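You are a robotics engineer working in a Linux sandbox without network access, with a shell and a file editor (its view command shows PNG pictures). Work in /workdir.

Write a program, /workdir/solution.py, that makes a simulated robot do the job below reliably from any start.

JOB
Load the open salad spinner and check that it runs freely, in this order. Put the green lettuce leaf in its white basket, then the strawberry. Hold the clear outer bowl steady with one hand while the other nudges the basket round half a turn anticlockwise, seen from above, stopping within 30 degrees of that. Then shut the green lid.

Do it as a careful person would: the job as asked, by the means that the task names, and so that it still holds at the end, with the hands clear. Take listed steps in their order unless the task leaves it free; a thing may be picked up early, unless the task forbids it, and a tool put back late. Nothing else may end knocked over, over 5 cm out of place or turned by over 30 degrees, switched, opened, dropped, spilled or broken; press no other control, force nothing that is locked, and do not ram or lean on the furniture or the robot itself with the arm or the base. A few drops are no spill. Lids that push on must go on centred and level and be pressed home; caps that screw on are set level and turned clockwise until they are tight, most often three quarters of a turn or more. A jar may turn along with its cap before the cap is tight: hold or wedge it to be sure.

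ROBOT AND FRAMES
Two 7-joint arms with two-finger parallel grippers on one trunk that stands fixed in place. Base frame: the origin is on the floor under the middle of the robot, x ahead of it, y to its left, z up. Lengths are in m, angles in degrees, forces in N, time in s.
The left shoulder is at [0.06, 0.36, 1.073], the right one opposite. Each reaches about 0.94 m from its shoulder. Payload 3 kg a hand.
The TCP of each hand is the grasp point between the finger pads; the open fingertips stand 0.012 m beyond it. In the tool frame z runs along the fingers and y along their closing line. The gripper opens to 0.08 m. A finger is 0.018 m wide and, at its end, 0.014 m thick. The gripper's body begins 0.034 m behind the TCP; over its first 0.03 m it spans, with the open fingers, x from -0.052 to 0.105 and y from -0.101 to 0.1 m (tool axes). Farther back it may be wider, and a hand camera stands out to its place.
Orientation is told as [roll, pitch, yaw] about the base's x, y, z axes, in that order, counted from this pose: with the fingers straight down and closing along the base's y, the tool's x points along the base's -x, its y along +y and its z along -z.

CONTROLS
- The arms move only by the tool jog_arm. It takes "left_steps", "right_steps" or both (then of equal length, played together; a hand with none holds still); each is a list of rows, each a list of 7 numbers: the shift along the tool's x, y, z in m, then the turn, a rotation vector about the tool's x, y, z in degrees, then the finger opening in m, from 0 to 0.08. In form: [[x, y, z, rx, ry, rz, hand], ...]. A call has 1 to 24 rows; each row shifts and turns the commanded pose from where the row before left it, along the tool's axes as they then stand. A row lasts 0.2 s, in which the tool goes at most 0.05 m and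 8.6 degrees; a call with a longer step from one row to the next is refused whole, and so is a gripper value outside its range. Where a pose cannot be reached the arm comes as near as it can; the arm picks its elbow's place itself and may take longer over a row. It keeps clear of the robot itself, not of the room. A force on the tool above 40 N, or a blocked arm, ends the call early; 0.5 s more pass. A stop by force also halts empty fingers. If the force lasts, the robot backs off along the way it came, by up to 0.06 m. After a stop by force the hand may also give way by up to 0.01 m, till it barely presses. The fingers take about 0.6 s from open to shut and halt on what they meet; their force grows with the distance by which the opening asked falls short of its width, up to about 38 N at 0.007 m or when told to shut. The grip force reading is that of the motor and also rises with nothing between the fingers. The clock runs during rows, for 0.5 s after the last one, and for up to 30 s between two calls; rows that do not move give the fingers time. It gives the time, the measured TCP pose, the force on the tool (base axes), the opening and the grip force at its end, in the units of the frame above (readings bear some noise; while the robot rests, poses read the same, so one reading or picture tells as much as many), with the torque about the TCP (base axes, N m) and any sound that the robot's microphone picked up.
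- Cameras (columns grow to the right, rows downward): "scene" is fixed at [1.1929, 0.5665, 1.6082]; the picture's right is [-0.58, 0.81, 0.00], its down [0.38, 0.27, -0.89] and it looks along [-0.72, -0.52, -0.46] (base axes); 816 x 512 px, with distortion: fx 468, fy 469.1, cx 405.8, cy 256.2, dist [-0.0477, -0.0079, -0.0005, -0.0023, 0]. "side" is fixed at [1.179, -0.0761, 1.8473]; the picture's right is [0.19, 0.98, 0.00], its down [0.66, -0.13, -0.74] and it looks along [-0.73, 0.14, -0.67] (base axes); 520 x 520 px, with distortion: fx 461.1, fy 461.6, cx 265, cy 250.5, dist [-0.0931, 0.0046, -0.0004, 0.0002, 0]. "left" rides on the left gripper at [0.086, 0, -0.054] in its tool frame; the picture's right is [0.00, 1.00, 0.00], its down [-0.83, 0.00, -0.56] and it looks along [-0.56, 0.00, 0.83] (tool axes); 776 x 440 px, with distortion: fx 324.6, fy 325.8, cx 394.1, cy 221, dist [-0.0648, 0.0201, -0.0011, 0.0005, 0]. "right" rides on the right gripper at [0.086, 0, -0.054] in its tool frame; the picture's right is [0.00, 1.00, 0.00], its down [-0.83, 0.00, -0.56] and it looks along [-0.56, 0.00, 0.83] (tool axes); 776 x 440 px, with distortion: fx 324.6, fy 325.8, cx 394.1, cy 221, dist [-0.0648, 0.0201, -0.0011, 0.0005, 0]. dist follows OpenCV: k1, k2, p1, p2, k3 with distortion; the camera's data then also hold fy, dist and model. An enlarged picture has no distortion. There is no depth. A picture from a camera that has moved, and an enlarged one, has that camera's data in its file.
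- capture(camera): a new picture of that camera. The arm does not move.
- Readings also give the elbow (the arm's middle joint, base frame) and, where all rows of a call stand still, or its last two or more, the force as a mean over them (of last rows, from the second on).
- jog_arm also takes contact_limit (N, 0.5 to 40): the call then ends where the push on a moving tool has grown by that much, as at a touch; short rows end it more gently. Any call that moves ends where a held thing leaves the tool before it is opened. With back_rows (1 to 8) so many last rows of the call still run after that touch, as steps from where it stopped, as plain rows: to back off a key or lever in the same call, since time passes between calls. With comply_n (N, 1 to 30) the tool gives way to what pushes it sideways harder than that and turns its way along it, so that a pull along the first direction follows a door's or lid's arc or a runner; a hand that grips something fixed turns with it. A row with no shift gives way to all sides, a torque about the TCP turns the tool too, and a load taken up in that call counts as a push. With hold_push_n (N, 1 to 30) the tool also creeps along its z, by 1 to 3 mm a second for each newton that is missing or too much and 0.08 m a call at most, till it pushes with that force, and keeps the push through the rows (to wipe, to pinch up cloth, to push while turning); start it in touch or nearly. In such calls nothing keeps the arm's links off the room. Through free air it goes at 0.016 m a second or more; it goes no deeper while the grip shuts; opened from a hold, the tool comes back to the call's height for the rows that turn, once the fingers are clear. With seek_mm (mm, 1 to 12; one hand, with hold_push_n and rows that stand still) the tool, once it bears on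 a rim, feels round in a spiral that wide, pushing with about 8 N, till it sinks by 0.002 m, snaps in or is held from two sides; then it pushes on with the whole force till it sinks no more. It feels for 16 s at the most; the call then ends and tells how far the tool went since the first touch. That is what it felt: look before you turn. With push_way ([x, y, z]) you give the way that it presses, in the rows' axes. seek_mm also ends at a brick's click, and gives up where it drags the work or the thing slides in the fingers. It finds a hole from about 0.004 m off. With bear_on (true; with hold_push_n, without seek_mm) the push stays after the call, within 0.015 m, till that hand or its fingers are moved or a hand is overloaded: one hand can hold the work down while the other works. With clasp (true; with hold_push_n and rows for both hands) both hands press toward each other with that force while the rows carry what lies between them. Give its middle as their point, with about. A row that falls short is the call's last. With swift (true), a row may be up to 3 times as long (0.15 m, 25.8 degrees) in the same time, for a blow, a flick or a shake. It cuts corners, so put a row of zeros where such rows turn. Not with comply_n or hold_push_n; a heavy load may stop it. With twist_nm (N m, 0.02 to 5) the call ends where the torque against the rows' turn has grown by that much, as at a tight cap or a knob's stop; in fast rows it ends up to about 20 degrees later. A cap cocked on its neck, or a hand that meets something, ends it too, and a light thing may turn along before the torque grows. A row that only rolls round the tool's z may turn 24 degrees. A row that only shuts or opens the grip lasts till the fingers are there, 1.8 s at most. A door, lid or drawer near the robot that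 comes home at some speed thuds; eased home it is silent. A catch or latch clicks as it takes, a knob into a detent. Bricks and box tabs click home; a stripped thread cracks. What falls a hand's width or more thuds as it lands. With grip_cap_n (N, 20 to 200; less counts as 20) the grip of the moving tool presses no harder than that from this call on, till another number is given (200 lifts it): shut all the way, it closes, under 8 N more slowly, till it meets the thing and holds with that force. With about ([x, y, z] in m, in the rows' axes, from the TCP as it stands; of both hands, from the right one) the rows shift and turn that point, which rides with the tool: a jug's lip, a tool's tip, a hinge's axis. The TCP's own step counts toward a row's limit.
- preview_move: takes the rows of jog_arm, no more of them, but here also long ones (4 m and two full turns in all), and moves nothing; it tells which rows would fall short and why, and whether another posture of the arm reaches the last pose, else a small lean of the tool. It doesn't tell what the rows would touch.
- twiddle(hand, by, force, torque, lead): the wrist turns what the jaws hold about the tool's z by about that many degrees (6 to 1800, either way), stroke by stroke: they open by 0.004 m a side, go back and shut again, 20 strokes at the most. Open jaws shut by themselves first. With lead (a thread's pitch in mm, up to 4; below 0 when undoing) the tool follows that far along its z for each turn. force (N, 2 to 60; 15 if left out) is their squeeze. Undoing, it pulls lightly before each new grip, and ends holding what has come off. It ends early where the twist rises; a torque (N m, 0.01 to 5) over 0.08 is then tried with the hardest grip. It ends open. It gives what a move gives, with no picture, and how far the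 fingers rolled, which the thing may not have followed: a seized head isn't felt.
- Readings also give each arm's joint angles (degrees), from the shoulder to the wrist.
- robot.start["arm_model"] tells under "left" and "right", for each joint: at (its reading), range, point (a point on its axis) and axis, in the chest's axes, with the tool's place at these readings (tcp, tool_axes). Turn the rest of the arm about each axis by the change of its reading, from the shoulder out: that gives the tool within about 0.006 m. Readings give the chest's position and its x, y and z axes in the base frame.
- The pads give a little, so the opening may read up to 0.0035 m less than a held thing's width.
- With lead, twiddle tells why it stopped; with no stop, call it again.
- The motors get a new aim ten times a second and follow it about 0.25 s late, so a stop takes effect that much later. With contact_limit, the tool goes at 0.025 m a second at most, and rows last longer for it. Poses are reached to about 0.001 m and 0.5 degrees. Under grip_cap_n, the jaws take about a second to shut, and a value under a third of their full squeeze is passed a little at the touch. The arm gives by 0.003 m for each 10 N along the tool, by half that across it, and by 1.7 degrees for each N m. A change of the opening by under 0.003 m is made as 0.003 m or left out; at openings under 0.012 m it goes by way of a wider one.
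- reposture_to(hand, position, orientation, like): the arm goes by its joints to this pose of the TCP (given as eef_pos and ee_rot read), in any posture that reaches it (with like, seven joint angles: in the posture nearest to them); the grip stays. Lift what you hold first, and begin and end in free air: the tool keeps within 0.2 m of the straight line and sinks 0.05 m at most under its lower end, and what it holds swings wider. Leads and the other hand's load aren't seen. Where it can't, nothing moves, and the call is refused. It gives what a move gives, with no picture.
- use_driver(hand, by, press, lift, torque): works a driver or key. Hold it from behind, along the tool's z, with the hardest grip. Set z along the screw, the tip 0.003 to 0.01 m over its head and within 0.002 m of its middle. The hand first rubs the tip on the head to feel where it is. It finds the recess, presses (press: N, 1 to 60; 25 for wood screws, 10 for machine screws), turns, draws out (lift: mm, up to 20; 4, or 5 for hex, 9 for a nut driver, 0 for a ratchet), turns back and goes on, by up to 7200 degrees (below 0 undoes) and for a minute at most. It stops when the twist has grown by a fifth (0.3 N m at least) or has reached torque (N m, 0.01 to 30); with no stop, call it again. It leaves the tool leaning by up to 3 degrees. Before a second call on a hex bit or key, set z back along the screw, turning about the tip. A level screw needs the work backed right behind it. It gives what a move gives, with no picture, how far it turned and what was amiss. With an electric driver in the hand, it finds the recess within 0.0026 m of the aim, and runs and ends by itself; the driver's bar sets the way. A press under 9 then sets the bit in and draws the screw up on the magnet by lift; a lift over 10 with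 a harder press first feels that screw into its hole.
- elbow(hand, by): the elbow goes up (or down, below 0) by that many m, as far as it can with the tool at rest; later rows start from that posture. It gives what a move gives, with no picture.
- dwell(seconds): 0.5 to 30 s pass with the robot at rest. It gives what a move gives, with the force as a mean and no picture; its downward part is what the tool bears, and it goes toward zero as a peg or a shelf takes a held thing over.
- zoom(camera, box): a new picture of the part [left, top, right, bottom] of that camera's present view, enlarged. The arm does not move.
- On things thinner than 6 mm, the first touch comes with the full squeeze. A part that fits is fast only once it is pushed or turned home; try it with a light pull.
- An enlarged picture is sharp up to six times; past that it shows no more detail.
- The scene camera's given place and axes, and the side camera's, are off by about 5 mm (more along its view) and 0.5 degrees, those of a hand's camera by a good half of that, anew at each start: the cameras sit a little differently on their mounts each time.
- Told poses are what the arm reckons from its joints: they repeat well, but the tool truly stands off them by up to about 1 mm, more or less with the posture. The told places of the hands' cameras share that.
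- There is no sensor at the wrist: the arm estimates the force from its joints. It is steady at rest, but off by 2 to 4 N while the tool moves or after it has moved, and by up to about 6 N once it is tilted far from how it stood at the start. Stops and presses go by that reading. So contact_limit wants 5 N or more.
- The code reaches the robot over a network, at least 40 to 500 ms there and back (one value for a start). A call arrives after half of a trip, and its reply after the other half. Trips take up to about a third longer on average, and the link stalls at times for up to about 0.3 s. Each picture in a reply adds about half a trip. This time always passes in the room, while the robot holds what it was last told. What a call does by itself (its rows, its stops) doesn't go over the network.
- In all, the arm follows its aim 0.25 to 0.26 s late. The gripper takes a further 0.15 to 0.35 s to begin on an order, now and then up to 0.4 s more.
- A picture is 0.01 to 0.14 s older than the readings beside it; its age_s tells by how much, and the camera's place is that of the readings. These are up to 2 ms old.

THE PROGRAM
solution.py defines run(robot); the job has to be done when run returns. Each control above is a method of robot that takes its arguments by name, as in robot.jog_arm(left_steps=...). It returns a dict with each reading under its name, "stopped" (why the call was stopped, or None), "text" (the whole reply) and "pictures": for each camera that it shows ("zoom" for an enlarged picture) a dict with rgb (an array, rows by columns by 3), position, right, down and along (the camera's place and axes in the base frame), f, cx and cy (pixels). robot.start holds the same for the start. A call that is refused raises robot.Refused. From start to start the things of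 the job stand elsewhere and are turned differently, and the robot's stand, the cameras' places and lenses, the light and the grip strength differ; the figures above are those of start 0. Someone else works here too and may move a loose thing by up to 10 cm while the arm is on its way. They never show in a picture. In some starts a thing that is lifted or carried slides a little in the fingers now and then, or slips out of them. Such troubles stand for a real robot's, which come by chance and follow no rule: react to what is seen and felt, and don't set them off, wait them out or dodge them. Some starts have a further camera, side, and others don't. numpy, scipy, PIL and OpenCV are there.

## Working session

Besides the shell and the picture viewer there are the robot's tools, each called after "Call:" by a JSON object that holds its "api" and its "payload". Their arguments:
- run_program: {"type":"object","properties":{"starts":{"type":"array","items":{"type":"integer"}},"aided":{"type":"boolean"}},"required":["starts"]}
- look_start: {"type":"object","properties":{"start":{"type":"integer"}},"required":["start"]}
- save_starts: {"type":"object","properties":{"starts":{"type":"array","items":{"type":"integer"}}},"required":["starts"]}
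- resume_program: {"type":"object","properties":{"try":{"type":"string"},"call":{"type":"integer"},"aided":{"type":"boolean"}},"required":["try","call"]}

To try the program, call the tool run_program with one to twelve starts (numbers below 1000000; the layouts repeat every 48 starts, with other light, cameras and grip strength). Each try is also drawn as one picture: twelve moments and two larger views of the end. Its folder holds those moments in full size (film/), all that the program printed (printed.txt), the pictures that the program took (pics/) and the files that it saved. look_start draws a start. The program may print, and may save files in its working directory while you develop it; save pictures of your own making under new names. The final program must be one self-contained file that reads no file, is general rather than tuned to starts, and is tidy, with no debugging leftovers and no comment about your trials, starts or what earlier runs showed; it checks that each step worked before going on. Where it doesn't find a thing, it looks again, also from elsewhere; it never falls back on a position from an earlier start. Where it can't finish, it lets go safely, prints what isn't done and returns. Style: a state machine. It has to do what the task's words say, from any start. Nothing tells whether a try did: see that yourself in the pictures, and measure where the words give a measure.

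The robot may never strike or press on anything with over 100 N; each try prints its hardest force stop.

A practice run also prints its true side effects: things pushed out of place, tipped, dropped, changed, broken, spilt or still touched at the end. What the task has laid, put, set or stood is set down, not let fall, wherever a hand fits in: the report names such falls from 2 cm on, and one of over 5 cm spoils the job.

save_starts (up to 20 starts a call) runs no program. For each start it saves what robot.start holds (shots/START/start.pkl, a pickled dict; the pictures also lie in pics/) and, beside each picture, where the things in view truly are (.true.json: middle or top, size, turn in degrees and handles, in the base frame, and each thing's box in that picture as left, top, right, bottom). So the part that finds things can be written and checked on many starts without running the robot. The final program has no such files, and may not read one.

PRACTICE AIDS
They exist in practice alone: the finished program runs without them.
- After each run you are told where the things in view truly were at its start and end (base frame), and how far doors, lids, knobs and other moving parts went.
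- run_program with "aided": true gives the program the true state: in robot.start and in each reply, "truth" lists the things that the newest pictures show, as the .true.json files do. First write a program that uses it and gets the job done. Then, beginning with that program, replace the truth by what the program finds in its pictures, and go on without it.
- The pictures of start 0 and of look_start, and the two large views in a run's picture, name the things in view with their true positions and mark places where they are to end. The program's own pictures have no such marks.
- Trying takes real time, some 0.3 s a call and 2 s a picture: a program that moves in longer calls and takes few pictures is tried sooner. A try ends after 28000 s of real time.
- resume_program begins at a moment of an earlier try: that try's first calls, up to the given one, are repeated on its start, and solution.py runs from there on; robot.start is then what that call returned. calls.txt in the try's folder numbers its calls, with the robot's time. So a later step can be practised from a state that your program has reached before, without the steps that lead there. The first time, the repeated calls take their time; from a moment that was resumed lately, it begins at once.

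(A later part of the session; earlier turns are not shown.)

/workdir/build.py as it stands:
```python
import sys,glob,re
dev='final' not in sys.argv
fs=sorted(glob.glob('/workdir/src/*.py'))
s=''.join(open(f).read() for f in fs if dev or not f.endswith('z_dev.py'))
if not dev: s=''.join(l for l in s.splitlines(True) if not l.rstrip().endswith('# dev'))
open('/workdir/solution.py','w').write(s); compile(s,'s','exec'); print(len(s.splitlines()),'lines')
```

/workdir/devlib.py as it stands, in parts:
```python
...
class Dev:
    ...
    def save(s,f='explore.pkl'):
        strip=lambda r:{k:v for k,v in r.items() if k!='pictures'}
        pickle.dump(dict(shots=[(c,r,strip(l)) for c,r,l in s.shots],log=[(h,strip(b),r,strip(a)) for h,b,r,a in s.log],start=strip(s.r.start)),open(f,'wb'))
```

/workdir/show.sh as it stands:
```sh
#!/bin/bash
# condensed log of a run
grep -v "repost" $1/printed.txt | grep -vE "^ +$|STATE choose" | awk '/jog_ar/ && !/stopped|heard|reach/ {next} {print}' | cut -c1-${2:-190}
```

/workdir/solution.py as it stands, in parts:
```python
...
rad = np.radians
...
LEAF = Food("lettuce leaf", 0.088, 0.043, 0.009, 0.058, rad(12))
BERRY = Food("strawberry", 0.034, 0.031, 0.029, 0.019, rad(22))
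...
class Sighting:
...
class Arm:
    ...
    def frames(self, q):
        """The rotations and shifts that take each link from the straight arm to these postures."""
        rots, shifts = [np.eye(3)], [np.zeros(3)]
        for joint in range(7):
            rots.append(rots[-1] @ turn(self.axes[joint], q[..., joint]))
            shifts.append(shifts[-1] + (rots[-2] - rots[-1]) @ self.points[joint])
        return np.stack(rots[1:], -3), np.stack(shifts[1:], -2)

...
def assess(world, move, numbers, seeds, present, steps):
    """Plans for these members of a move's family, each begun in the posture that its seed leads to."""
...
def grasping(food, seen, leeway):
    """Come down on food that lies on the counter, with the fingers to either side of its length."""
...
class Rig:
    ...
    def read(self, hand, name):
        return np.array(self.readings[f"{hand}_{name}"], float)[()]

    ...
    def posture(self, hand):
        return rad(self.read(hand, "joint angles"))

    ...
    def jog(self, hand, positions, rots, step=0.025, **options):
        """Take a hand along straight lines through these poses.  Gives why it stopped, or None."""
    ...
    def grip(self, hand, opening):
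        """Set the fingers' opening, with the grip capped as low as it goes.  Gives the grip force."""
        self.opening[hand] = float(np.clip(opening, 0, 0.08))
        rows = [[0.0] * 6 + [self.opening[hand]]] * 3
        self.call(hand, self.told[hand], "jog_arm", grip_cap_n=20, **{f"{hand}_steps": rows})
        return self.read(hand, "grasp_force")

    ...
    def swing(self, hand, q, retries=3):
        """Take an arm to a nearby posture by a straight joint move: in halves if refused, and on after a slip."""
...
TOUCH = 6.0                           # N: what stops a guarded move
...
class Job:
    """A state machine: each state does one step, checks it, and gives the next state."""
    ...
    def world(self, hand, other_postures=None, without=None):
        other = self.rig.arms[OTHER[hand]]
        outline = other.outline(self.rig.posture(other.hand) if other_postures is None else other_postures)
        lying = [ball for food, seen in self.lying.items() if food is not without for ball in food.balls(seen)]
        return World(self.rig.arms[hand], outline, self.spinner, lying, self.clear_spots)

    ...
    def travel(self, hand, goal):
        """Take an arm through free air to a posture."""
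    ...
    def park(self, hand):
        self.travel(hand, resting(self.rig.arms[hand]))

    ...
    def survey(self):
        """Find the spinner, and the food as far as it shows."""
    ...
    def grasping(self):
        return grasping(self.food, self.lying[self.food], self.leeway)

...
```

```bash
cd /workdir; for s in 645 693 789; do echo "=== $s"; ./show.sh runs/060_start$s 200 | grep -vE "ring score|lid score|spinner \[|contents|plan looking|plan grasping right|POSTURE|REFUSED|spinner score|plan placing" | awk '/STATE hold/{exit} {print}' | sed -n '12,$p'; done
```

```text
=== 645
        truth leaf ([0.706, -0.15, 1.054], -71.0, 13)
        truth leaf ([0.669, 0.228, 1.109], -138.0, 30)
        truth leaf ([0.669, 0.227, 0.959], -138.0, 30)
STATE inspect 108.7
        truth leaf ([0.67, 0.231, 0.92], -133.0, 0)
STATE pick 110.4
    plan grasping left cost 7.24 fault 0.0035 [ 2.423  0.975 -0.2    0.    -0.02  -0.021  0.011] [ -77.   50.   61.  104. -155.  -19.  -96.]
    food strawberry [0.7421 0.4071] 75 w 1.00 eyes 1 ERR [1.1 0.1] 15
    plan grasping left cost 15.06 fault 0.0088 [ 1.047  0.952 -0.208  0.    -0.019  0.008  0.044] [ -84.   57.   66.  127.  -62.   -2. -199.]
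pick: the left hand has no room for it
STATE recover 141.1
STATE survey 141.1
    food strawberry [0.7418 0.4072] 65 w 2.64 eyes 3 ERR [0.8 0.2] 5
STATE pick 141.1
    plan grasping left cost 18.74 fault 0.0055 [ 1.232  1.028 -0.209  0.    -0.022  0.005  0.047] [-84.  57.  73. 134.  -5.  -9. 109.]
pick: the strawberry seems out of reach
STATE seek 141.1
    food strawberry [0.7436 0.4069] 65 w 0.94 eyes 1 ERR [ 2.6 -0.1] 5
STATE pick 176.1
    plan grasping left cost 19.20 fault 0.0055 [ 1.243  1.029 -0.209  0.    -0.04  -0.022  0.05 ] [-84.  58.  72. 131.  -5.  -6. 108.]
pick: the strawberry seems out of reach
STATE seek 176.1
    food strawberry [0.744  0.4084] 65 w 0.95 eyes 1 ERR [3.  1.4] 5
STATE pick 189.0
    plan grasping left cost 12.35 fault 0.0100 [-2.522  0.603 -0.176  0.    -0.005 -0.016  0.031] [ 31.  52. -39.  63.  -2.  91. -76.]
pick: the strawberry seems out of reach
STATE seek 189.0
    food strawberry [0.7442 0.4083] 65 w 0.94 eyes 1 ERR [3.2 1.3] 5
STATE pick 201.7
    plan grasping left cost 10.68 fault 0.0081 [-0.326  0.361 -0.179  0.     0.019 -0.002  0.018] [-55.  84. 101.  72. -65. 101.  70.]
pick: the strawberry seems out of reach
STATE seek 201.7
    food strawberry [0.744  0.4088] 65 w 0.93 eyes 1 ERR [3.  1.8] 5
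STATE pick 214.2
    plan grasping left cost 10.80 fault 0.0061 [-0.323  0.375 -0.177  0.     0.011  0.008  0.004] [-55.  84. 102.  69. -64. 104.  69.]
pick: the strawberry seems out of reach
STATE seek 214.2
    food strawberry [0.7438 0.4085] 65 w 0.93 eyes 1 ERR [2.8 1.5] 5
STATE pick 226.2
    plan grasping left cost 11.82 fault 0.0036 [-0.478  0.376 -0.209  0.     0.016 -0.     0.015] [-52.  84. 102.  65. -65. 106.  60.]
    food strawberry [0.7416 0.4076] 65 w 0.92 eyes 1 ERR [0.6 0.6] 5
    plan grasping left cost 10.95 fault 0.0034 [-0.394  0.385 -0.206  0.     0.018  0.008  0.018] [-57.  85. 101.  72. -63. 102.  66.]
    food strawberry [0.7413 0.4067] 55 w 0.95 eyes 1 ERR [ 0.3 -0.3] -5
    plan grasping left cost 10.23 fault 0.0033 [-0.23   0.387 -0.209  0.     0.019  0.006  0.012] [-56.  85. 102.  71. -63. 103.  66.]
    food strawberry [0.7415 0.4074] 55 w 0.95 eyes 1 ERR [0.5 0.4] -5
    plan grasping left cost 10.27 fault 0.0034 [-0.22   0.386 -0.203  0.     0.025  0.004  0.012] [-56.  85. 103.  71. -63. 104.  67.]
    food strawberry [0.7415 0.4067] 55 w 0.95 eyes 1 ERR [ 0.5 -0.3] -5
    plan grasping left cost 10.14 fault 0.0034 [-0.211  0.39  -0.201  0.     0.015  0.002  0.007] [-54.  84. 102.  67. -63. 104.  66.]
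pick: things keep moving
STATE recover 253.1
STATE survey 253.1
    food strawberry [0.7413 0.4069] 50 w 2.59 eyes 3 ERR [ 0.3 -0.1] -10
STATE pick 253.1
    plan grasping left cost 10.08 fault 0.0039 [-0.093  0.396 -0.192  0.     0.013 -0.004  0.019] [-54.  83.  99.  68. -61. 102.  67.]
    food strawberry [0.7416 0.407 ] 50 w 0.93 eyes 1 ERR [ 0.6 -0. ] -10
    plan grasping left cost 10.08 fault 0.0034 [-0.14   0.386 -0.209  0.     0.016  0.009  0.023] [-57.  85. 102.  72. -64. 102.  66.]
    food strawberry [0.7415 0.4071] 65 w 0.96 eyes 1 ERR [0.5 0.1] 5
    plan grasping left cost 11.21 fault 0.0034 [-0.385  0.389 -0.2    0.     0.024  0.012  0.03 ] [-58.  87. 102.  76. -64. 102.  68.]
    food strawberry [0.7412 0.407 ] 55 w 0.95 eyes 1 ERR [0.2 0. ] -5
    plan grasping left cost 10.34 fault 0.0034 [-0.219  0.389 -0.204  0.     0.019  0.003  0.026] [-56.  85. 101.  72. -63. 102.  67.]
    food strawberry [0.7413 0.4068] 55 w 0.94 eyes 1 ERR [ 0.3 -0.2] -5
    plan grasping left cost 10.31 fault 0.0033 [-0.225  0.388 -0.207  0.     0.016  0.013  0.03 ] [-58.  86. 102.  74. -64. 102.  66.]
pick: things keep moving
STATE recover 279.6
STATE survey 279.6
    food strawberry [0.7414 0.4068] 60 w 2.61 eyes 3 ERR [ 0.4 -0.2] 0
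STATE pick 279.6
    plan grasping left cost 10.76 fault 0.0035 [-0.27   0.396 -0.19   0.     0.028  0.026  0.009] [-60.  85. 103.  76. -63. 103.  70.]
    food strawberry [0.7415 0.4075] 60 w 0.95 eyes 1 ERR [0.5 0.5] 0
    plan grasping left cost 10.59 fault 0.0034 [-0.304  0.387 -0.203  0.     0.024  0.019  0.011] [-59.  85. 102.  74. -63. 103.  67.]
    food strawberry [0.7415 0.4075] 60 w 0.94 eyes 1 ERR [0.5 0.5] 0
    plan grasping left cost 10.57 fault 0.0034 [-0.313  0.385 -0.207  0.     0.023  0.015  0.013] [-58.  85. 103.  74. -63. 103.  66.]
    food strawberry [0.7415 0.4074] 60 w 0.94 eyes 1 ERR [0.5 0.4] 0
    plan grasping left cost 10.57 fault 0.0034 [-0.318  0.384 -0.209  0.     0.018  0.005  0.01 ] [-56.  84. 102.  70. -63. 104.  65.]
    food strawberry [0.7418 0.4076] 60 w 0.93 eyes 1 ERR [0.8 0.6] 0
    plan grasping left cost 10.51 fault 0.0034 [-0.307  0.385 -0.204  0.     0.019  0.005  0.009] [-56.  84. 102.  70. -63. 104.  66.]
pick: things keep moving
STATE recover 300.6
STATE survey 300.6
    food strawberry [0.7415 0.4072] 55 w 2.63 eyes 3 ERR [0.5 0.2] -5
STATE pick 300.6
    plan grasping left cost 10.34 fault 0.0036 [-0.203  0.391 -0.193  0.     0.02   0.027  0.007] [-59.  85. 103.  74. -63. 104.  67.]
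    food strawberry [0.7416 0.4077] 55 w 0.94 eyes 1 ERR [0.6 0.7] -5
    plan grasping left cost 10.21 fault 0.0034 [-0.232  0.382 -0.209  0.     0.012  0.007  0.006] [-55.  84. 102.  68. -63. 104.  64.]
    food strawberry [0.7413 0.4077] 55 w 0.93 eyes 1 ERR [0.3 0.7] -5
    plan grasping left cost 10.16 fault 0.0033 [-0.236  0.382 -0.209  0.     0.013  0.015  0.001] [-56.  84. 103.  69. -63. 105.  64.]
    food strawberry [0.7415 0.4075] 65 w 0.94 eyes 1 ERR [0.5 0.5] 5
    plan grasping left cost 10.88 fault 0.0035 [-0.38   0.389 -0.198  0.     0.013  0.016  0.005] [-57.  84. 102.  70. -63. 104.  66.]
    food strawberry [0.7418 0.4072] 65 w 0.95 eyes 1 ERR [0.8 0.2] 5
    plan grasping left cost 10.76 fault 0.0034 [-0.38   0.389 -0.199  0.     0.014  0.008  0.003] [-55.  84. 102.  68. -63. 104.  66.]
pick: things keep moving
STATE recover 323.2
STATE survey 323.2
    food strawberry [0.7417 0.4074] 60 w 2.59 eyes 3 ERR [0.7 0.4] 0
STATE pick 323.2
    plan grasping left cost 15.26 fault 0.0038 [ 0.715  1.005 -0.209  0.    -0.     0.024  0.043] [  1.  27. -26. 107.  76.  75.  43.]
    food strawberry [0.7416 0.4071] 60 w 0.97 eyes 1 ERR [0.6 0.1] 0
    plan grasping left cost 15.19 fault 0.0037 [ 0.712  1.004 -0.209  0.    -0.033  0.048  0.026] [  6.  28. -35. 111.  78.  79.  39.]
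    food strawberry [0.7423 0.4066] 75 w 0.97 eyes 1 ERR [ 1.3 -0.4] 15
    plan grasping left cost 12.67 fault 0.0038 [ 0.452  1.007 -0.209  0.    -0.015  0.037  0.033] [  7.  28. -34. 110.  79.  78.  40.]
    food strawberry [0.742  0.4071] 60 w 0.95 eyes 1 ERR [1.  0.1] 0
       365.1 left jog_ar at [0.7402 0.4105 0.9217] off [-0.3 -0.   1.8] F [1.3 2.6 0.8] gap 0.0590/0.0590 0.0 N stopped in row 2 (left hand): the force on the tool changed by as much as was asked; the
        forces 0.7 0.8 0.6 1.1 0.7
        forces 2.1 1.9 2.0 2.2 1.2
STATE place 407.0
        truth strawberry ([0.64, 0.168, 1.067], 30.0, 51)
        truth strawberry ([0.638, 0.166, 0.951], 30.0, 51)
STATE inspect 426.5
        truth strawberry ([0.634, 0.165, 0.933], 31.0, 58)
=== 693
        truth leaf ([0.675, 0.225, 0.959], -146.0, 31)
STATE inspect 85.7
        truth leaf ([0.675, 0.229, 0.92], -140.0, 0)
STATE pick 88.3
    plan grasping left cost 6.04 fault 0.0076 [-3.6    0.996 -0.003  0.    -0.015 -0.016  0.   ] [ -80.   49.   64.  107. -155.  -16.  -88.]
pick: the strawberry seems out of reach
STATE seek 88.3
    food strawberry [0.7448 0.4059] 0 w 0.97 eyes 1 ERR [ 3.8 -1.1] -60
STATE pick 105.7
    plan grasping left cost 7.42 fault 0.0060 [ 2.364  0.979 -0.196  0.    -0.02  -0.012  0.027] [ -71.   52.   58.   99. -155.  -22.  -97.]
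pick: the strawberry seems out of reach
STATE seek 105.7
    food strawberry [0.7451 0.4062] 0 w 0.94 eyes 1 ERR [ 4.1 -0.8] -60
STATE pick 117.3
    plan grasping left cost 6.36 fault 0.0077 [-3.6    0.994  0.02   0.    -0.013 -0.007  0.037] [ -72.   52.   60.  103. -155.  -15.  -87.]
pick: the strawberry seems out of reach
STATE seek 117.3
    food strawberry [0.7442 0.4059] 0 w 0.99 eyes 1 ERR [ 3.2 -1.1] -60
STATE pick 128.7
    plan grasping left cost 7.90 fault 0.0044 [ 2.366  1.012 -0.209  0.    -0.001 -0.004  0.049] [-81.  55.  73. 131.  -4.  -7. 110.]
pick: the strawberry seems out of reach
STATE seek 128.7
    food strawberry [0.7446 0.4076] 0 w 0.96 eyes 1 ERR [3.6 0.6] -60
STATE pick 140.3
    plan grasping left cost 10.30 fault 0.0051 [ 0.757  0.368 -0.186  0.     0.028  0.032  0.007] [-61.  85. 103.  77. -63. 103.  68.]
pick: the strawberry seems out of reach
STATE seek 140.3
    food strawberry [0.7456 0.4067] 0 w 0.87 eyes 1 ERR [ 4.6 -0.3] -60
STATE pick 152.9
    plan grasping left cost 11.51 fault 0.0032 [ 0.489  0.372 -0.209  0.     0.052  0.01   0.   ] [-53.  83. 104.  68. -64. 111.  54.]
    food strawberry [0.7412 0.4068] 55 w 0.95 eyes 1 ERR [ 0.2 -0.2] -5
    plan grasping left cost 9.90 fault 0.0026 [-0.206  0.393 -0.177  0.     0.031  0.006  0.002] [-55.  84. 103.  70. -63. 105.  68.]
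    food strawberry [0.7411 0.4065] 55 w 0.95 eyes 1 ERR [ 0.1 -0.5] -5
    plan grasping left cost 9.94 fault 0.0024 [-0.277  0.381 -0.208  0.     0.019  0.01   0.   ] [-54.  84. 103.  67. -64. 106.  62.]
    food strawberry [0.7406 0.4064] 55 w 0.94 eyes 1 ERR [-0.4 -0.6] -5
    plan grasping left cost 9.78 fault 0.0025 [-0.255  0.387 -0.2    0.     0.008  0.001  0.   ] [-51.  83. 101.  62. -63. 106.  61.]
    food strawberry [0.7407 0.4065] 55 w 0.91 eyes 1 ERR [-0.3 -0.5] -5
    plan grasping left cost 9.62 fault 0.0026 [-0.207  0.395 -0.176  0.     0.005 -0.003  0.003] [-50.  83. 102.  60. -64. 107.  63.]
pick: things keep moving
STATE recover 183.5
STATE survey 183.5
    food strawberry [0.741  0.4063] 55 w 2.36 eyes 3 ERR [-0.  -0.7] -5
STATE pick 183.5
    plan grasping left cost 15.32 fault 0.0021 [ 0.774  0.984 -0.209  0.     0.024  0.032  0.025] [  9.  25. -35. 109.  75.  78.  44.]
    food strawberry [0.7409 0.405 ] 65 w 0.93 eyes 1 ERR [-0.1 -2. ] 5
    plan grasping left cost 12.87 fault 0.0019 [ 0.585  0.981 -0.209  0.     0.026  0.032  0.021] [  8.  24. -34. 108.  74.  79.  45.]
    food strawberry [0.7408 0.4048] 65 w 0.92 eyes 1 ERR [-0.2 -2.2] 5
        forces 0.5 0.4 1.2 0.7 0.7
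        forces 1.0 1.4 1.2 0.9 1.7
        truth strawberry ([0.686, 0.451, 0.998], 151.0, 0)
STATE place 253.9
        truth strawberry ([0.652, 0.162, 1.069], 51.0, 50)
        truth strawberry ([0.65, 0.164, 0.954], 51.0, 50)
STATE inspect 271.3
        truth strawberry ([0.647, 0.161, 0.933], 53.0, 58)
=== 789
        truth leaf ([0.687, 0.191, 0.959], 165.0, 32)
STATE inspect 91.9
        truth leaf ([0.69, 0.193, 0.92], 172.0, 0)
STATE pick 93.8
    plan grasping left cost 8.03 fault 0.0059 [ 2.384  0.979 -0.193  0.    -0.027 -0.007  0.045] [ -70.   53.   58.   99. -155.  -19.  -97.]
pick: the strawberry seems out of reach
STATE seek 93.8
    food strawberry [0.7436 0.4062] 0 w 0.93 eyes 1 ERR [ 2.6 -0.8] -60
STATE pick 104.9
    plan grasping left cost 7.10 fault 0.0063 [ 2.445  0.978 -0.146  0.    -0.009 -0.007  0.024] [ -72.   50.   59.  101. -154.  -20.  -94.]
pick: the strawberry seems out of reach
STATE seek 104.9
    food strawberry [0.7422 0.407 ] 0 w 0.98 eyes 1 ERR [ 1.2 -0. ] -60
STATE pick 115.8
    plan grasping left cost 7.61 fault 0.0049 [ 2.356  0.974 -0.206  0.    -0.028 -0.02   0.007] [ -75.   51.   59.  100. -155.  -23.  -98.]
pick: the strawberry seems out of reach
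STATE seek 115.8
    food strawberry [0.7426 0.4065] 0 w 0.99 eyes 1 ERR [ 1.6 -0.5] -60
STATE pick 125.9
    plan grasping left cost 8.90 fault 0.0077 [-1.152 -0.675  0.206  0.     0.041 -0.005  0.025] [-90.  90.  91. 115. -72.  54. -43.]
pick: the strawberry seems out of reach
STATE seek 125.9
    food strawberry [0.7419 0.4065] 0 w 0.99 eyes 1 ERR [ 0.9 -0.5] -60
STATE pick 137.5
    plan grasping left cost 7.49 fault 0.0039 [ 2.357  1.008 -0.209  0.     0.005 -0.024  0.003] [-91.  53.  79. 134.  -4.  -1. 110.]
    food strawberry [0.7404 0.4052] 65 w 0.97 eyes 1 ERR [-0.6 -1.8] 5
    plan grasping left cost 20.63 fault 0.0023 [ 1.183  0.988 -0.209  0.    -0.004 -0.01   0.042] [-74.  66.  81.  98. 141. -24. -40.]
    food strawberry [0.7404 0.4053] 65 w 0.93 eyes 1 ERR [-0.6 -1.7] 5
    plan grasping left cost 20.21 fault 0.0023 [ 1.183  0.988 -0.209  0.    -0.004 -0.01   0.042] [-74.  66.  81.  98. 140. -24. -40.]
    food strawberry [0.7406 0.4047] 65 w 0.94 eyes 1 ERR [-0.4 -2.3] 5
       184.6 left jog_ar at [0.7358 0.4075 0.9209] off [-1.1 -0.1  0.7] F [-0.1 -2.  -2.1] gap 0.0597/0.0590 0.0 N stopped in row 2 (left hand): the force on the tool changed by as much as was asked; 
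        forces 0.7 0.9 0.8 0.7 1.5
        forces 1.4 1.9 1.5 2.2 1.7
STATE place 219.5
        truth strawberry ([0.831, 0.512, 0.917], 130.0, 58)
place: the strawberry has slipped out
STATE recover 223.7
STATE survey 223.7
STATE seek 223.7
    food strawberry [0.8303 0.5103] 0 w 0.68 eyes 1 ERR [-0.7 -1.7] -40
STATE pick 239.4
    plan grasping left cost 2.22 fault 0.0000 [ 0.622  0.016 -0.156  0.     0.012  0.019  0.006] [-48.  58.  62.  62. -42.  79.  38.]
    food strawberry [0.8331 0.5119] 55 w 0.90 eyes 1 ERR [ 2.1 -0.1] 15
    plan grasping left cost 2.49 fault 0.0000 [-0.191  0.04  -0.177  0.    -0.003  0.013  0.003] [-43.  58.  55.  55. -35.  79.  43.]
    food strawberry [0.8324 0.5115] 55 w 0.87 eyes 1 ERR [ 1.4 -0.5] 15
    plan grasping left cost 2.47 fault 0.0000 [-0.191  0.04  -0.177  0.    -0.003  0.013  0.003] [-42.  57.  53.  56. -33.  79.  42.]
       252.8 left jog_ar at [0.8194 0.5332 1.0072] off [-9.2 15.5 49.3] F [-2.6 -2.1  2.9] gap 0.0593/0.0590 0.1 N stopped in row 3 (left hand): the force on the tool changed by as much as was asked; 
pick: stopped in row 3 (left hand): the force on the tool changed by as much as was asked; the commanded pose now lies on the row's line, as far along as the tool got
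STATE recover 252.8
STATE survey 255.8
    food strawberry [0.8327 0.5118] 60 w 2.05 eyes 2 ERR [ 1.7 -0.2] 20
STATE pick 255.8
    plan grasping left cost 7.08 fault 0.0002 [ 2.498  0.701  0.209  0.     0.004 -0.005  0.006] [ -76.   52.   71.  107.  -86.   29. -122.]
    food strawberry [0.8314 0.5078] 60 w 0.84 eyes 1 ERR [ 0.4 -4.2] 20
    plan grasping left cost 6.98 fault 0.0006 [ 2.47   0.701  0.209  0.     0.006 -0.005  0.005] [ -75.   50.   70.  107.  -83.   27. -125.]
    food strawberry [0.8317 0.5079] 60 w 0.86 eyes 1 ERR [ 0.7 -4.1] 20
        forces 1.0 1.0 0.5 0.9 0.8
        forces 1.6 1.8 1.7 1.2 1.3
STATE place 331.4
        truth strawberry ([0.639, 0.217, 1.068], 160.0, 32)
        truth strawberry ([0.64, 0.215, 0.953], 160.0, 32)
STATE inspect 351.3
        truth strawberry ([0.639, 0.214, 0.933], 160.0, 39)
```

```bash
cd /workdir; ls runs/060_start741/film runs/060_start789/film; grep -n "273.6\|394.1" -B8 -A6 runs/060_start741/printed.txt | cut -c1-200 | sed -n 1,70p; ls runs/060_start741/pics | grep png | tr '\n' ' '
```

```text
runs/060_start741/film:
00_0s.png
01_26s.png
02_49s.png
03_75s.png
04_110s.png
05_155s.png
06_194s.png
07_235s.png
08_274s.png
09_333s.png
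10_397s.png
11_470s.png

runs/060_start789/film:
00_0s.png
01_26s.png
02_50s.png
03_72s.png
04_102s.png
05_149s.png
06_185s.png
07_224s.png
08_272s.png
09_338s.png
10_425s.png
11_505s.png
241-STATE pick 258.8
242-    plan grasping left cost 5.97 fault 0.0005 [ 0.161  0.272 -0.203  0.    -0.004  0.017  0.015] [-54.  71.  82.  68. -52.  81.  82.]
243-    plan placing left cost 1.52 fault 0.0005 [ 0.797  0.111  0.291  0.001 -0.002  0.959] [ 5. 19. 13. 90. -6. 89. 63.]
244-    plan grasping right cost 5.10 fault 0.2213 [-3.098  0.681  0.088  0.    -0.028  0.006  0.032] [  32.   65.   21.   49.  -19.   30. -193.]
245-       269.9 left jog_ar at [0.8044 0.4732 1.0193] off [ 0.  -0.1  0.1] F [-0.2  0.1  0.5] gap 0.0589/0.0590 0.0 N 
246-       271.1 left repost at [0.8004 0.4731 1.0123] off [ 0.3 -0.1 -0.1] F [-0.2  0.7  1.5] gap 0.0589/0.0590 0.0 N 
247-    food strawberry [0.8248 0.4325] 60 w 0.94 eyes 1 ERR [0.8 2.5] 3
248-    plan grasping left cost 5.89 fault 0.0002 [ 0.185  0.275 -0.209  0.    -0.005  0.011  0.012] [-54.  71.  81.  67. -52.  80.  83.]
249:       273.6 left jog_ar at [0.807  0.4694 1.0095] off [-13.4  24.2  49. ] F [0.1 0.6 0.9] gap 0.0589/0.0590 0.0 N stopped in row 2 (left hand): the force on the tool changed by as much as was ask
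250-pick: stopped in row 2 (left hand): the force on the tool changed by as much as was asked; the commanded pose now lies on the row's line, as far along as the tool got
251:STATE recover 273.6
252-       275.4 left jog_ar at [0.8065 0.4691 1.0094] off [-0.5 -0.3 -0.1] F [-0.2  1.2  0.3] gap 0.0711/0.0709 0.0 N 
253-       276.5 left jog_ar at [0.8037 0.4718 1.0164] off [-0.7 -0.7  0.3] F [ 0.1  0.6 -0.4] gap 0.0711/0.0709 0.0 N 
254-STATE survey 276.5
255-    spinner score 1.01
256-    spinner [0.6509 0.1932] 98.2 ERR [-4.1  0.2] -0.7
257-    food strawberry [0.8248 0.4324] 65 w 2.15 eyes 2 ERR [0.8 2.4] 8
--
351-       381.6 right repost at [ 0.2381 -0.6138  1.4672] off [ 0.2 -0.  -0. ] F [-1.   0.9 -0.3] gap 0.0543/0.0542 0.1 N 
352-       382.9 left jog_ar at [0.8029 0.4437 1.3083] off [-0.1  0.2  0.3] F [-0.1  1.3  2.2] gap 0.0589/0.0590 0.1 N 
353-       386.5 left repost at [0.7706 0.5595 1.278 ] off [ 0.  -0.5 -0.1] F [ 0.8 -0.3  1.3] gap 0.0589/0.0590 0.0 N 
354-       389.9 left repost at [0.7089 0.679  1.2426] off [-0.5  0.5  0.4] F [0.5 0.6 1.7] gap 0.0589/0.0590 0.0 N 
355-    POSTURE asked [-57.  61.  94.  34. -53. 106.  80.] got [-57.  57.  83.  35. -42. 104.  79.]
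356-       391.9 left repost at [0.8019 0.4582 1.0078] off [ 0.1 -0.5 -0.1] F [-0.3  1.3  1.7] gap 0.0589/0.0590 0.1 N 
357-    food strawberry [0.8238 0.431 ] 65 w 0.87 eyes 1 ERR [-0.2  1. ] 8
358-    plan grasping left cost 5.77 fault 0.0022 [ 0.124  0.274 -0.209  0.     0.003  0.009  0.024] [-54.  69.  80.  70. -51.  77.  85.]
359:       394.1 left jog_ar at [0.8051 0.4562 1.0011] off [-14.   12.6  40.6] F [-0.3  0.6  0.2] gap 0.0589/0.0590 0.1 N stopped in row 2 (left hand): the force on the tool changed by as much as was 
360-pick: stopped in row 2 (left hand): the force on the tool changed by as much as was asked; the commanded pose now lies on the row's line, as far along as the tool got
361:STATE recover 394.1
362-       395.9 left jog_ar at [0.8053 0.4569 1.0017] off [0.2 0.7 0.6] F [ 0.  -0.3  0.2] gap 0.0711/0.0709 0.1 N 
363-       396.8 left jog_ar at [0.8036 0.4603 1.0078] off [ 0.4  1.3 -0.1] F [-0.1  0.3 -0.4] gap 0.0711/0.0709 0.1 N 
364-STATE survey 396.8
365-    spinner score 1.01
366-    spinner [0.6545 0.1935] 99.9 ERR [-0.5  0.5] 1.0
367-    food strawberry [0.824  0.4324] 65 w 2.19 eyes 2 ERR [0.  2.4] 8
000_left.png 000_right.png 000_scene.png 000_side.png 008_right.png 011_right.png 051_right.png 055_right.png 058_right.png 063_right.png 066_right.png 068_right.png 071_right.png 073_right.png 076_right.png 078_right.png 081_right.png 083_right.png 097_left.png 100_left.png 103_scene.png 104_side.png 105_left.png 106_right.png 112_scene.png 113_side.png 114_left.png 115_right.png 119_left.png 121_left.png 123_left.png 125_left.png 126_scene.png 127_side.png 128_left.png 129_right.png 132_left.png 135_left.png 137_left.png 139_left.png 140_scene.png 141_side.png 142_left.png 143_right.png 146_left.png 149_left.png 151_left.png 153_left.png 154_scene.png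 155_side.png 156_left.png 157_right.png 160_left.png 165_scene.png 166_side.png 167_left.png 168_right.png 173_left.png 176_left.png 179_left.png 183_left.png 186_left.png 189_left.png 195_left.png 196_scene.png 197_side.png 198_left.png 199_right.png 204_left.png 210_left.png 217_left.png 221_scene.png 222_side.png 223_left.png 224_right.png 229_left.png 234_left.png 238_left.png 242_left.png 247_left.png 250_left.png 253_left.png 257_left.png 
```

View /workdir/runs/060_start741/film.png

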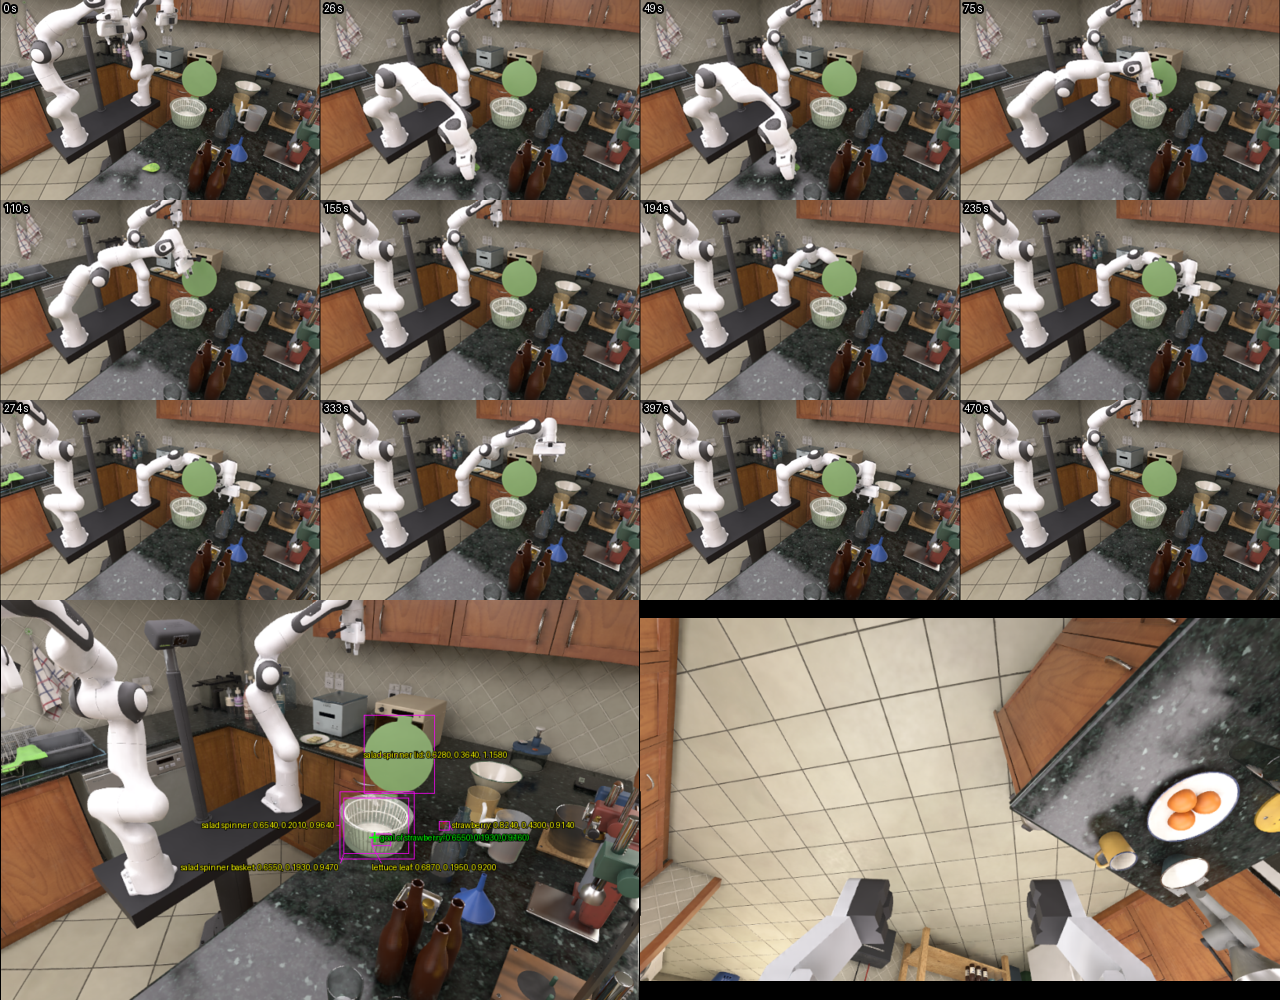

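```bash
cd /workdir; python -c "
from PIL import Image
d='runs/060_start741/'
a=Image.open(d+'pics/167_left.png').convert('RGB'); b=Image.open(d+'pics/166_side.png').convert('RGB'); c=Image.open(d+'pics/165_scene.png').convert('RGB'); e=Image.open(d+'pics/222_side.png').convert('RGB')
o=Image.new('RGB',(1500,1000)); o.paste(a,(0,0)); o.paste(b.crop((300,250,520,520)).resize((440,540),Image.LANCZOS),(0,450)); o.paste(e.crop((300,250,520,520)).resize((440,540),Image.LANCZOS),(450,450)); o.paste(c.crop((460,130,700,380)).resize((600,625),Image.LANCZOS),(900,0)); o.save('tmp/v741.png')"
```

```text
(no output)
```

View /workdir/tmp/v741.png

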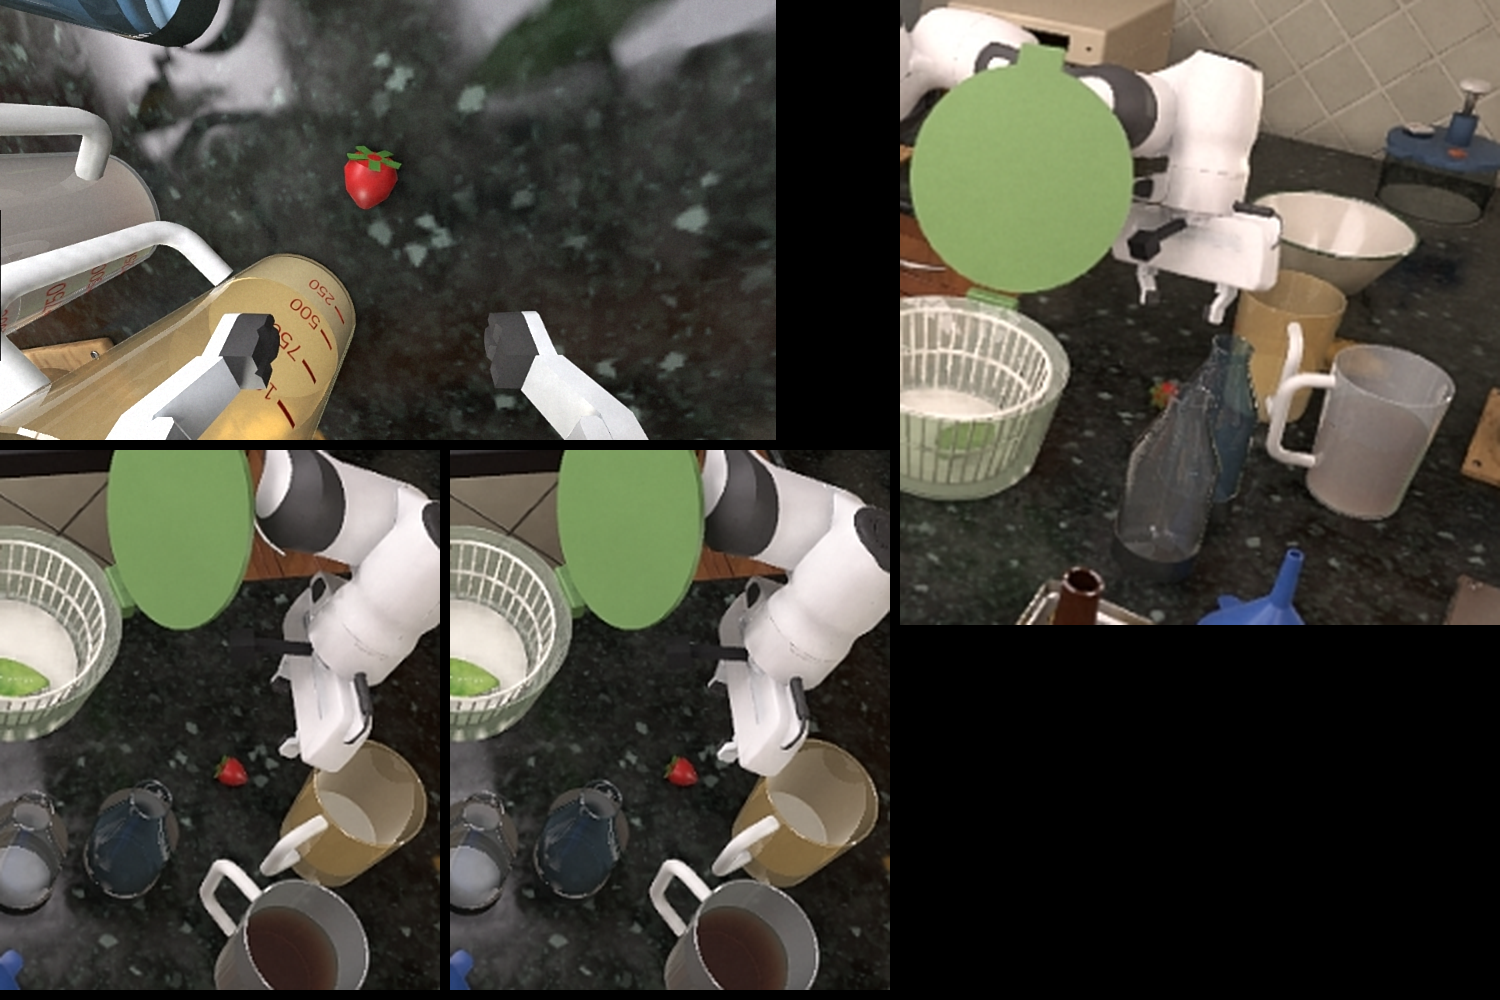

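```bash
cd /workdir; cat mkexp.py; cat > exp6.py <<'EOF'


def run(robot):
    job = Job(robot); rig = job.rig
    job.survey()
    job.lying[BERRY] = Sighting(np.array([0.741, 0.407, 0.9145]), rad(60))
    job.loaded = [LEAF]; job.leeway = 0.085
    move = job.grasping()
    plan = job.plan("left", move, without=BERRY)
    job.park("right"); rig.grip("left", move.opening)
    arm = rig.arms["left"]
    def report(tag):
        q = rig.posture("left"); w = job.world("left", without=BERRY)
        same = assess(w, move, plan.numbers[None], q[None], q, 8)[0]
        rots, shifts = arm.frames(plan.postures[0]); el = rots[3] @ arm.points[3] + shifts[3]
        print(tag, 'asked', np.degrees(plan.postures[0]).round(1), 'got', np.degrees(q).round(1), 'fault %.4f -> %.4f' % (plan.fault, same.fault), 'elbow', el, rig.read("left", "elbow"))
        return el
    job.travel("left", plan.postures[0]); el = report("travel")
    rig.swing("left", plan.postures[0]); el = report("again")
    rig.swing("left", plan.postures[0]); el = report("again")
    for k in range(2):
        rig.readings = robot.elbow(hand="left", by=float(el[2] - rig.read("left", "elbow")[2])); print(rig.readings["text"][:300]); report("elbow")
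    rig.jog("left", plan.positions[:4], plan.rots[:4], contact_limit=TOUCH)
    print('hover planned', np.degrees(plan.postures[3]).round(1), 'got', rig.read("left", "joint angles"))
    rig.jog("left", plan.positions[3::-1], plan.rots[3::-1], contact_limit=TOUCH); report("back")
EOF
python build.py; cat exp6.py >> solution.py
```

```text
"""python mkexp.py START FILE: dev build + a shim for resumed tries + FILE"""
import sys,subprocess,pickle
subprocess.run([sys.executable,'build.py'])
d=pickle.load(open(f'shots/{int(sys.argv[1])%48}/start.pkl','rb'))
keep={k:d[k] for k in ('arm_model','chest position','chest axes')}
open('solution.py','a').write('''
def resumed(robot):
    st = dict(%r, **{k: v for k, v in robot.start.items() if k != 'arm_model'})
    st['pictures'] = {c: robot.capture(camera=c)['pictures'][c] for c in ('scene', 'left', 'right')}
    robot.start = st
    return robot
''' % keep + open(sys.argv[2]).read())
1594 lines
```

Call:
{"api": "run_program", "payload": {"starts": [693], "aided": true}}

```text
start 693: the program ran to its end; ended at 37 s after 16 calls; force stops 0; side effects: none; picture: runs/061_start693/film.png
truly, at the start (base frame, m): lettuce leaf middle [0.733, -0.27, 0.904], turned -46.0 degrees; salad spinner basket top [0.655, 0.193, 0.916], turned 9.0 degrees; strawberry middle [0.741, 0.407, 0.914], turned 150.0 degrees; salad spinner middle [0.654, 0.2, 0.964], turned 9.0 degrees; salad spinner basket middle [0.655, 0.193, 0.947], turned to -0.0 degrees (shut 0.0, open 360.0); salad spinner lid middle [0.628, 0.364, 1.158], turned to 105.0 degrees (shut 0.0, open 105.0); salad spinner crank middle [0.622, 0.399, 1.103], turned to -0.0 degrees (shut 0.0, open 360.0)
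truly, at the end (base frame, m): lettuce leaf middle [0.733, -0.27, 0.904], turned -46.0 degrees; salad spinner basket top [0.655, 0.193, 0.916], turned 9.0 degrees; strawberry middle [0.668, 0.369, 0.914], turned 153.0 degrees; salad spinner middle [0.654, 0.2, 0.964], turned 9.0 degrees; salad spinner basket middle [0.655, 0.193, 0.947], turned to -0.0 degrees (shut 0.0, open 360.0); salad spinner lid middle [0.628, 0.364, 1.158], turned to 105.0 degrees (shut 0.0, open 105.0); salad spinner crank middle [0.622, 0.399, 1.103], turned to -0.0 degrees (shut 0.0, open 360.0); cream jug middle [0.921, 0.486, 0.975], turned -70.0 degrees; soda carafe middle [0.912, 0.28, 0.995], turned -90.0 degrees; cutlery top drawer middle [0.769, 0.39, 0.767], slid to 0.0 (shut 0.0, open 0.38); ginger beer jug middle [1.02, 0.387, 0.975], turned -150.0 degrees; soda carafe middle [0.912, 0.17, 0.995], turned -90.0 degrees; cutlery second drawer middle [0.767, 0.39, 0.598], slid to 0.0 (shut 0.0, open 0.38); crown cap middle [0.889, 0.033, 0.908], turned 90.0 degrees
truly, parts that move: salad spinner basket turns from 0 (shut) to 360 (open) degrees: -0 at the start, -0 to -0 on the way, -0 at the end; salad spinner lid turns from 0 (shut) to 105 (open) degrees: 105 at the start, 105 to 105 on the way, 105 at the end; salad spinner crank turns from 0 (shut) to 360 (open) degrees: -0 at the start, -0 to -0 on the way, -0 at the end; cutlery top drawer slides from 0 (shut) to 380 (open) mm: 0 at the start, 0 to 0 on the way, 0 at the end; cutlery second drawer slides from 0 (shut) to 380 (open) mm: 0 at the start, 0 to 0 on the way, 0 at the end
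gap 0.0592/0.0590 0.1 N 
        23.1 left repost at [0.693  0.5158 1.2175] off [ 0.6  0.5 -0.6] F [-0.2 -2.  -1.5] gap 0.0592/0.0590 0.1 N 
        25.3 left repost at [0.7304 0.4347 1.0181] off [-0.1  0.1  0.1] F [ 0.1 -1.1 -1.7] gap 0.0592/0.0590 0.1 N 
travel asked [-56.4  84.6 101.6  72.3 -63.  104.1 -90.3] got [-57.1  81.3  97.9  72.6 -58.9 101.6 -91.5] fault 0.0004 -> 0.0015 elbow [0.3006 0.5763 1.1194] [0.2971 0.5761 1.132 ]
        26.9 left repost at [0.7304 0.4347 1.0181] off [-0.1  0.1  0.1] F [ 0.2 -1.  -1.6] gap 0.0592/0.0590 0.1 N 
again asked [-56.4  84.6 101.6  72.3 -63.  104.1 -90.3] got [-57.1  81.3  97.9  72.6 -58.9 101.6 -91.5] fault 0.0004 -> 0.0015 elbow [0.3006 0.5763 1.1194] [0.2971 0.5761 1.132 ]
        27.8 left repost at [0.7304 0.4347 1.0181] off [-0.1  0.1  0.1] F [ 0.4 -0.9 -1.5] gap 0.0592/0.0590 0.0 N 
again asked [-56.4  84.6 101.6  72.3 -63.  104.1 -90.3] got [-57.1  81.3  97.9  72.6 -58.9 101.6 -91.5] fault 0.0004 -> 0.0015 elbow [0.3006 0.5763 1.1194] [0.2971 0.5761 1.132 ]
time_s: 28.8
left_eef_pos: [0.7305, 0.4348, 1.018]
left_ee_rot: [0.1, -24.7, -112.9]
left_wrist_force: [0.1, -0.9, -2.1]
left_torque: [-0.11, -0.02, -0.06]
left_finger_gap: 0.0592
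left_grasp_force: 0.1
left_joint angles: [-56.7, 83.2, 100.0, 72.4, -61.3, 103.0, -90.8]
left_elbow: [0.2989, 0.5761, 1.
elbow asked [-56.4  84.6 101.6  72.3 -63.  104.1 -90.3] got [-56.7  83.2 100.   72.4 -61.3 103.  -90.8] fault 0.0004 -> 0.0006 elbow [0.3006 0.5763 1.1194] [0.2989 0.5761 1.1247]
time_s: 29.8
left_eef_pos: [0.7305, 0.4346, 1.0182]
left_ee_rot: [0.1, -24.7, -113.0]
left_wrist_force: [0.3, -0.8, -2.0]
left_torque: [-0.07, -0.08, -0.05]
left_finger_gap: 0.0592
left_grasp_force: 0.0
left_joint angles: [-56.3, 85.1, 102.3, 72.2, -63.6, 104.5, -90.2]
left_elbow: [0.301, 0.5759, 1.
elbow asked [-56.4  84.6 101.6  72.3 -63.  104.1 -90.3] got [-56.3  85.1 102.3  72.2 -63.6 104.5 -90.2] fault 0.0004 -> 0.0004 elbow [0.3006 0.5763 1.1194] [0.301  0.5759 1.1181]
        33.2 left jog_ar at [0.7475 0.4224 0.9561] off [0.1 0.  0.1] F [ 1.2 -0.6 -1.4] gap 0.0592/0.0590 0.0 N 
hover planned [-54.2  88.4  97.9  71.4 -66.1  99.5 -91.8] got [-54.7  83.3  91.9  71.8 -59.5  95.6 -93.5]
        36.7 left jog_ar at [0.7302 0.434  1.0181] off [-0.3 -0.6  0.1] F [ 1.5 -0.7  0.1] gap 0.0592/0.0590 0.1 N 
back asked [-56.4  84.6 101.6  72.3 -63.  104.1 -90.3] got [-57.6  78.4  94.6  73.2 -55.3  99.4 -92.5] fault 0.0004 -> 0.0029 elbow [0.3006 0.5763 1.1194] [0.295  0.5761 1.143 ]
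```

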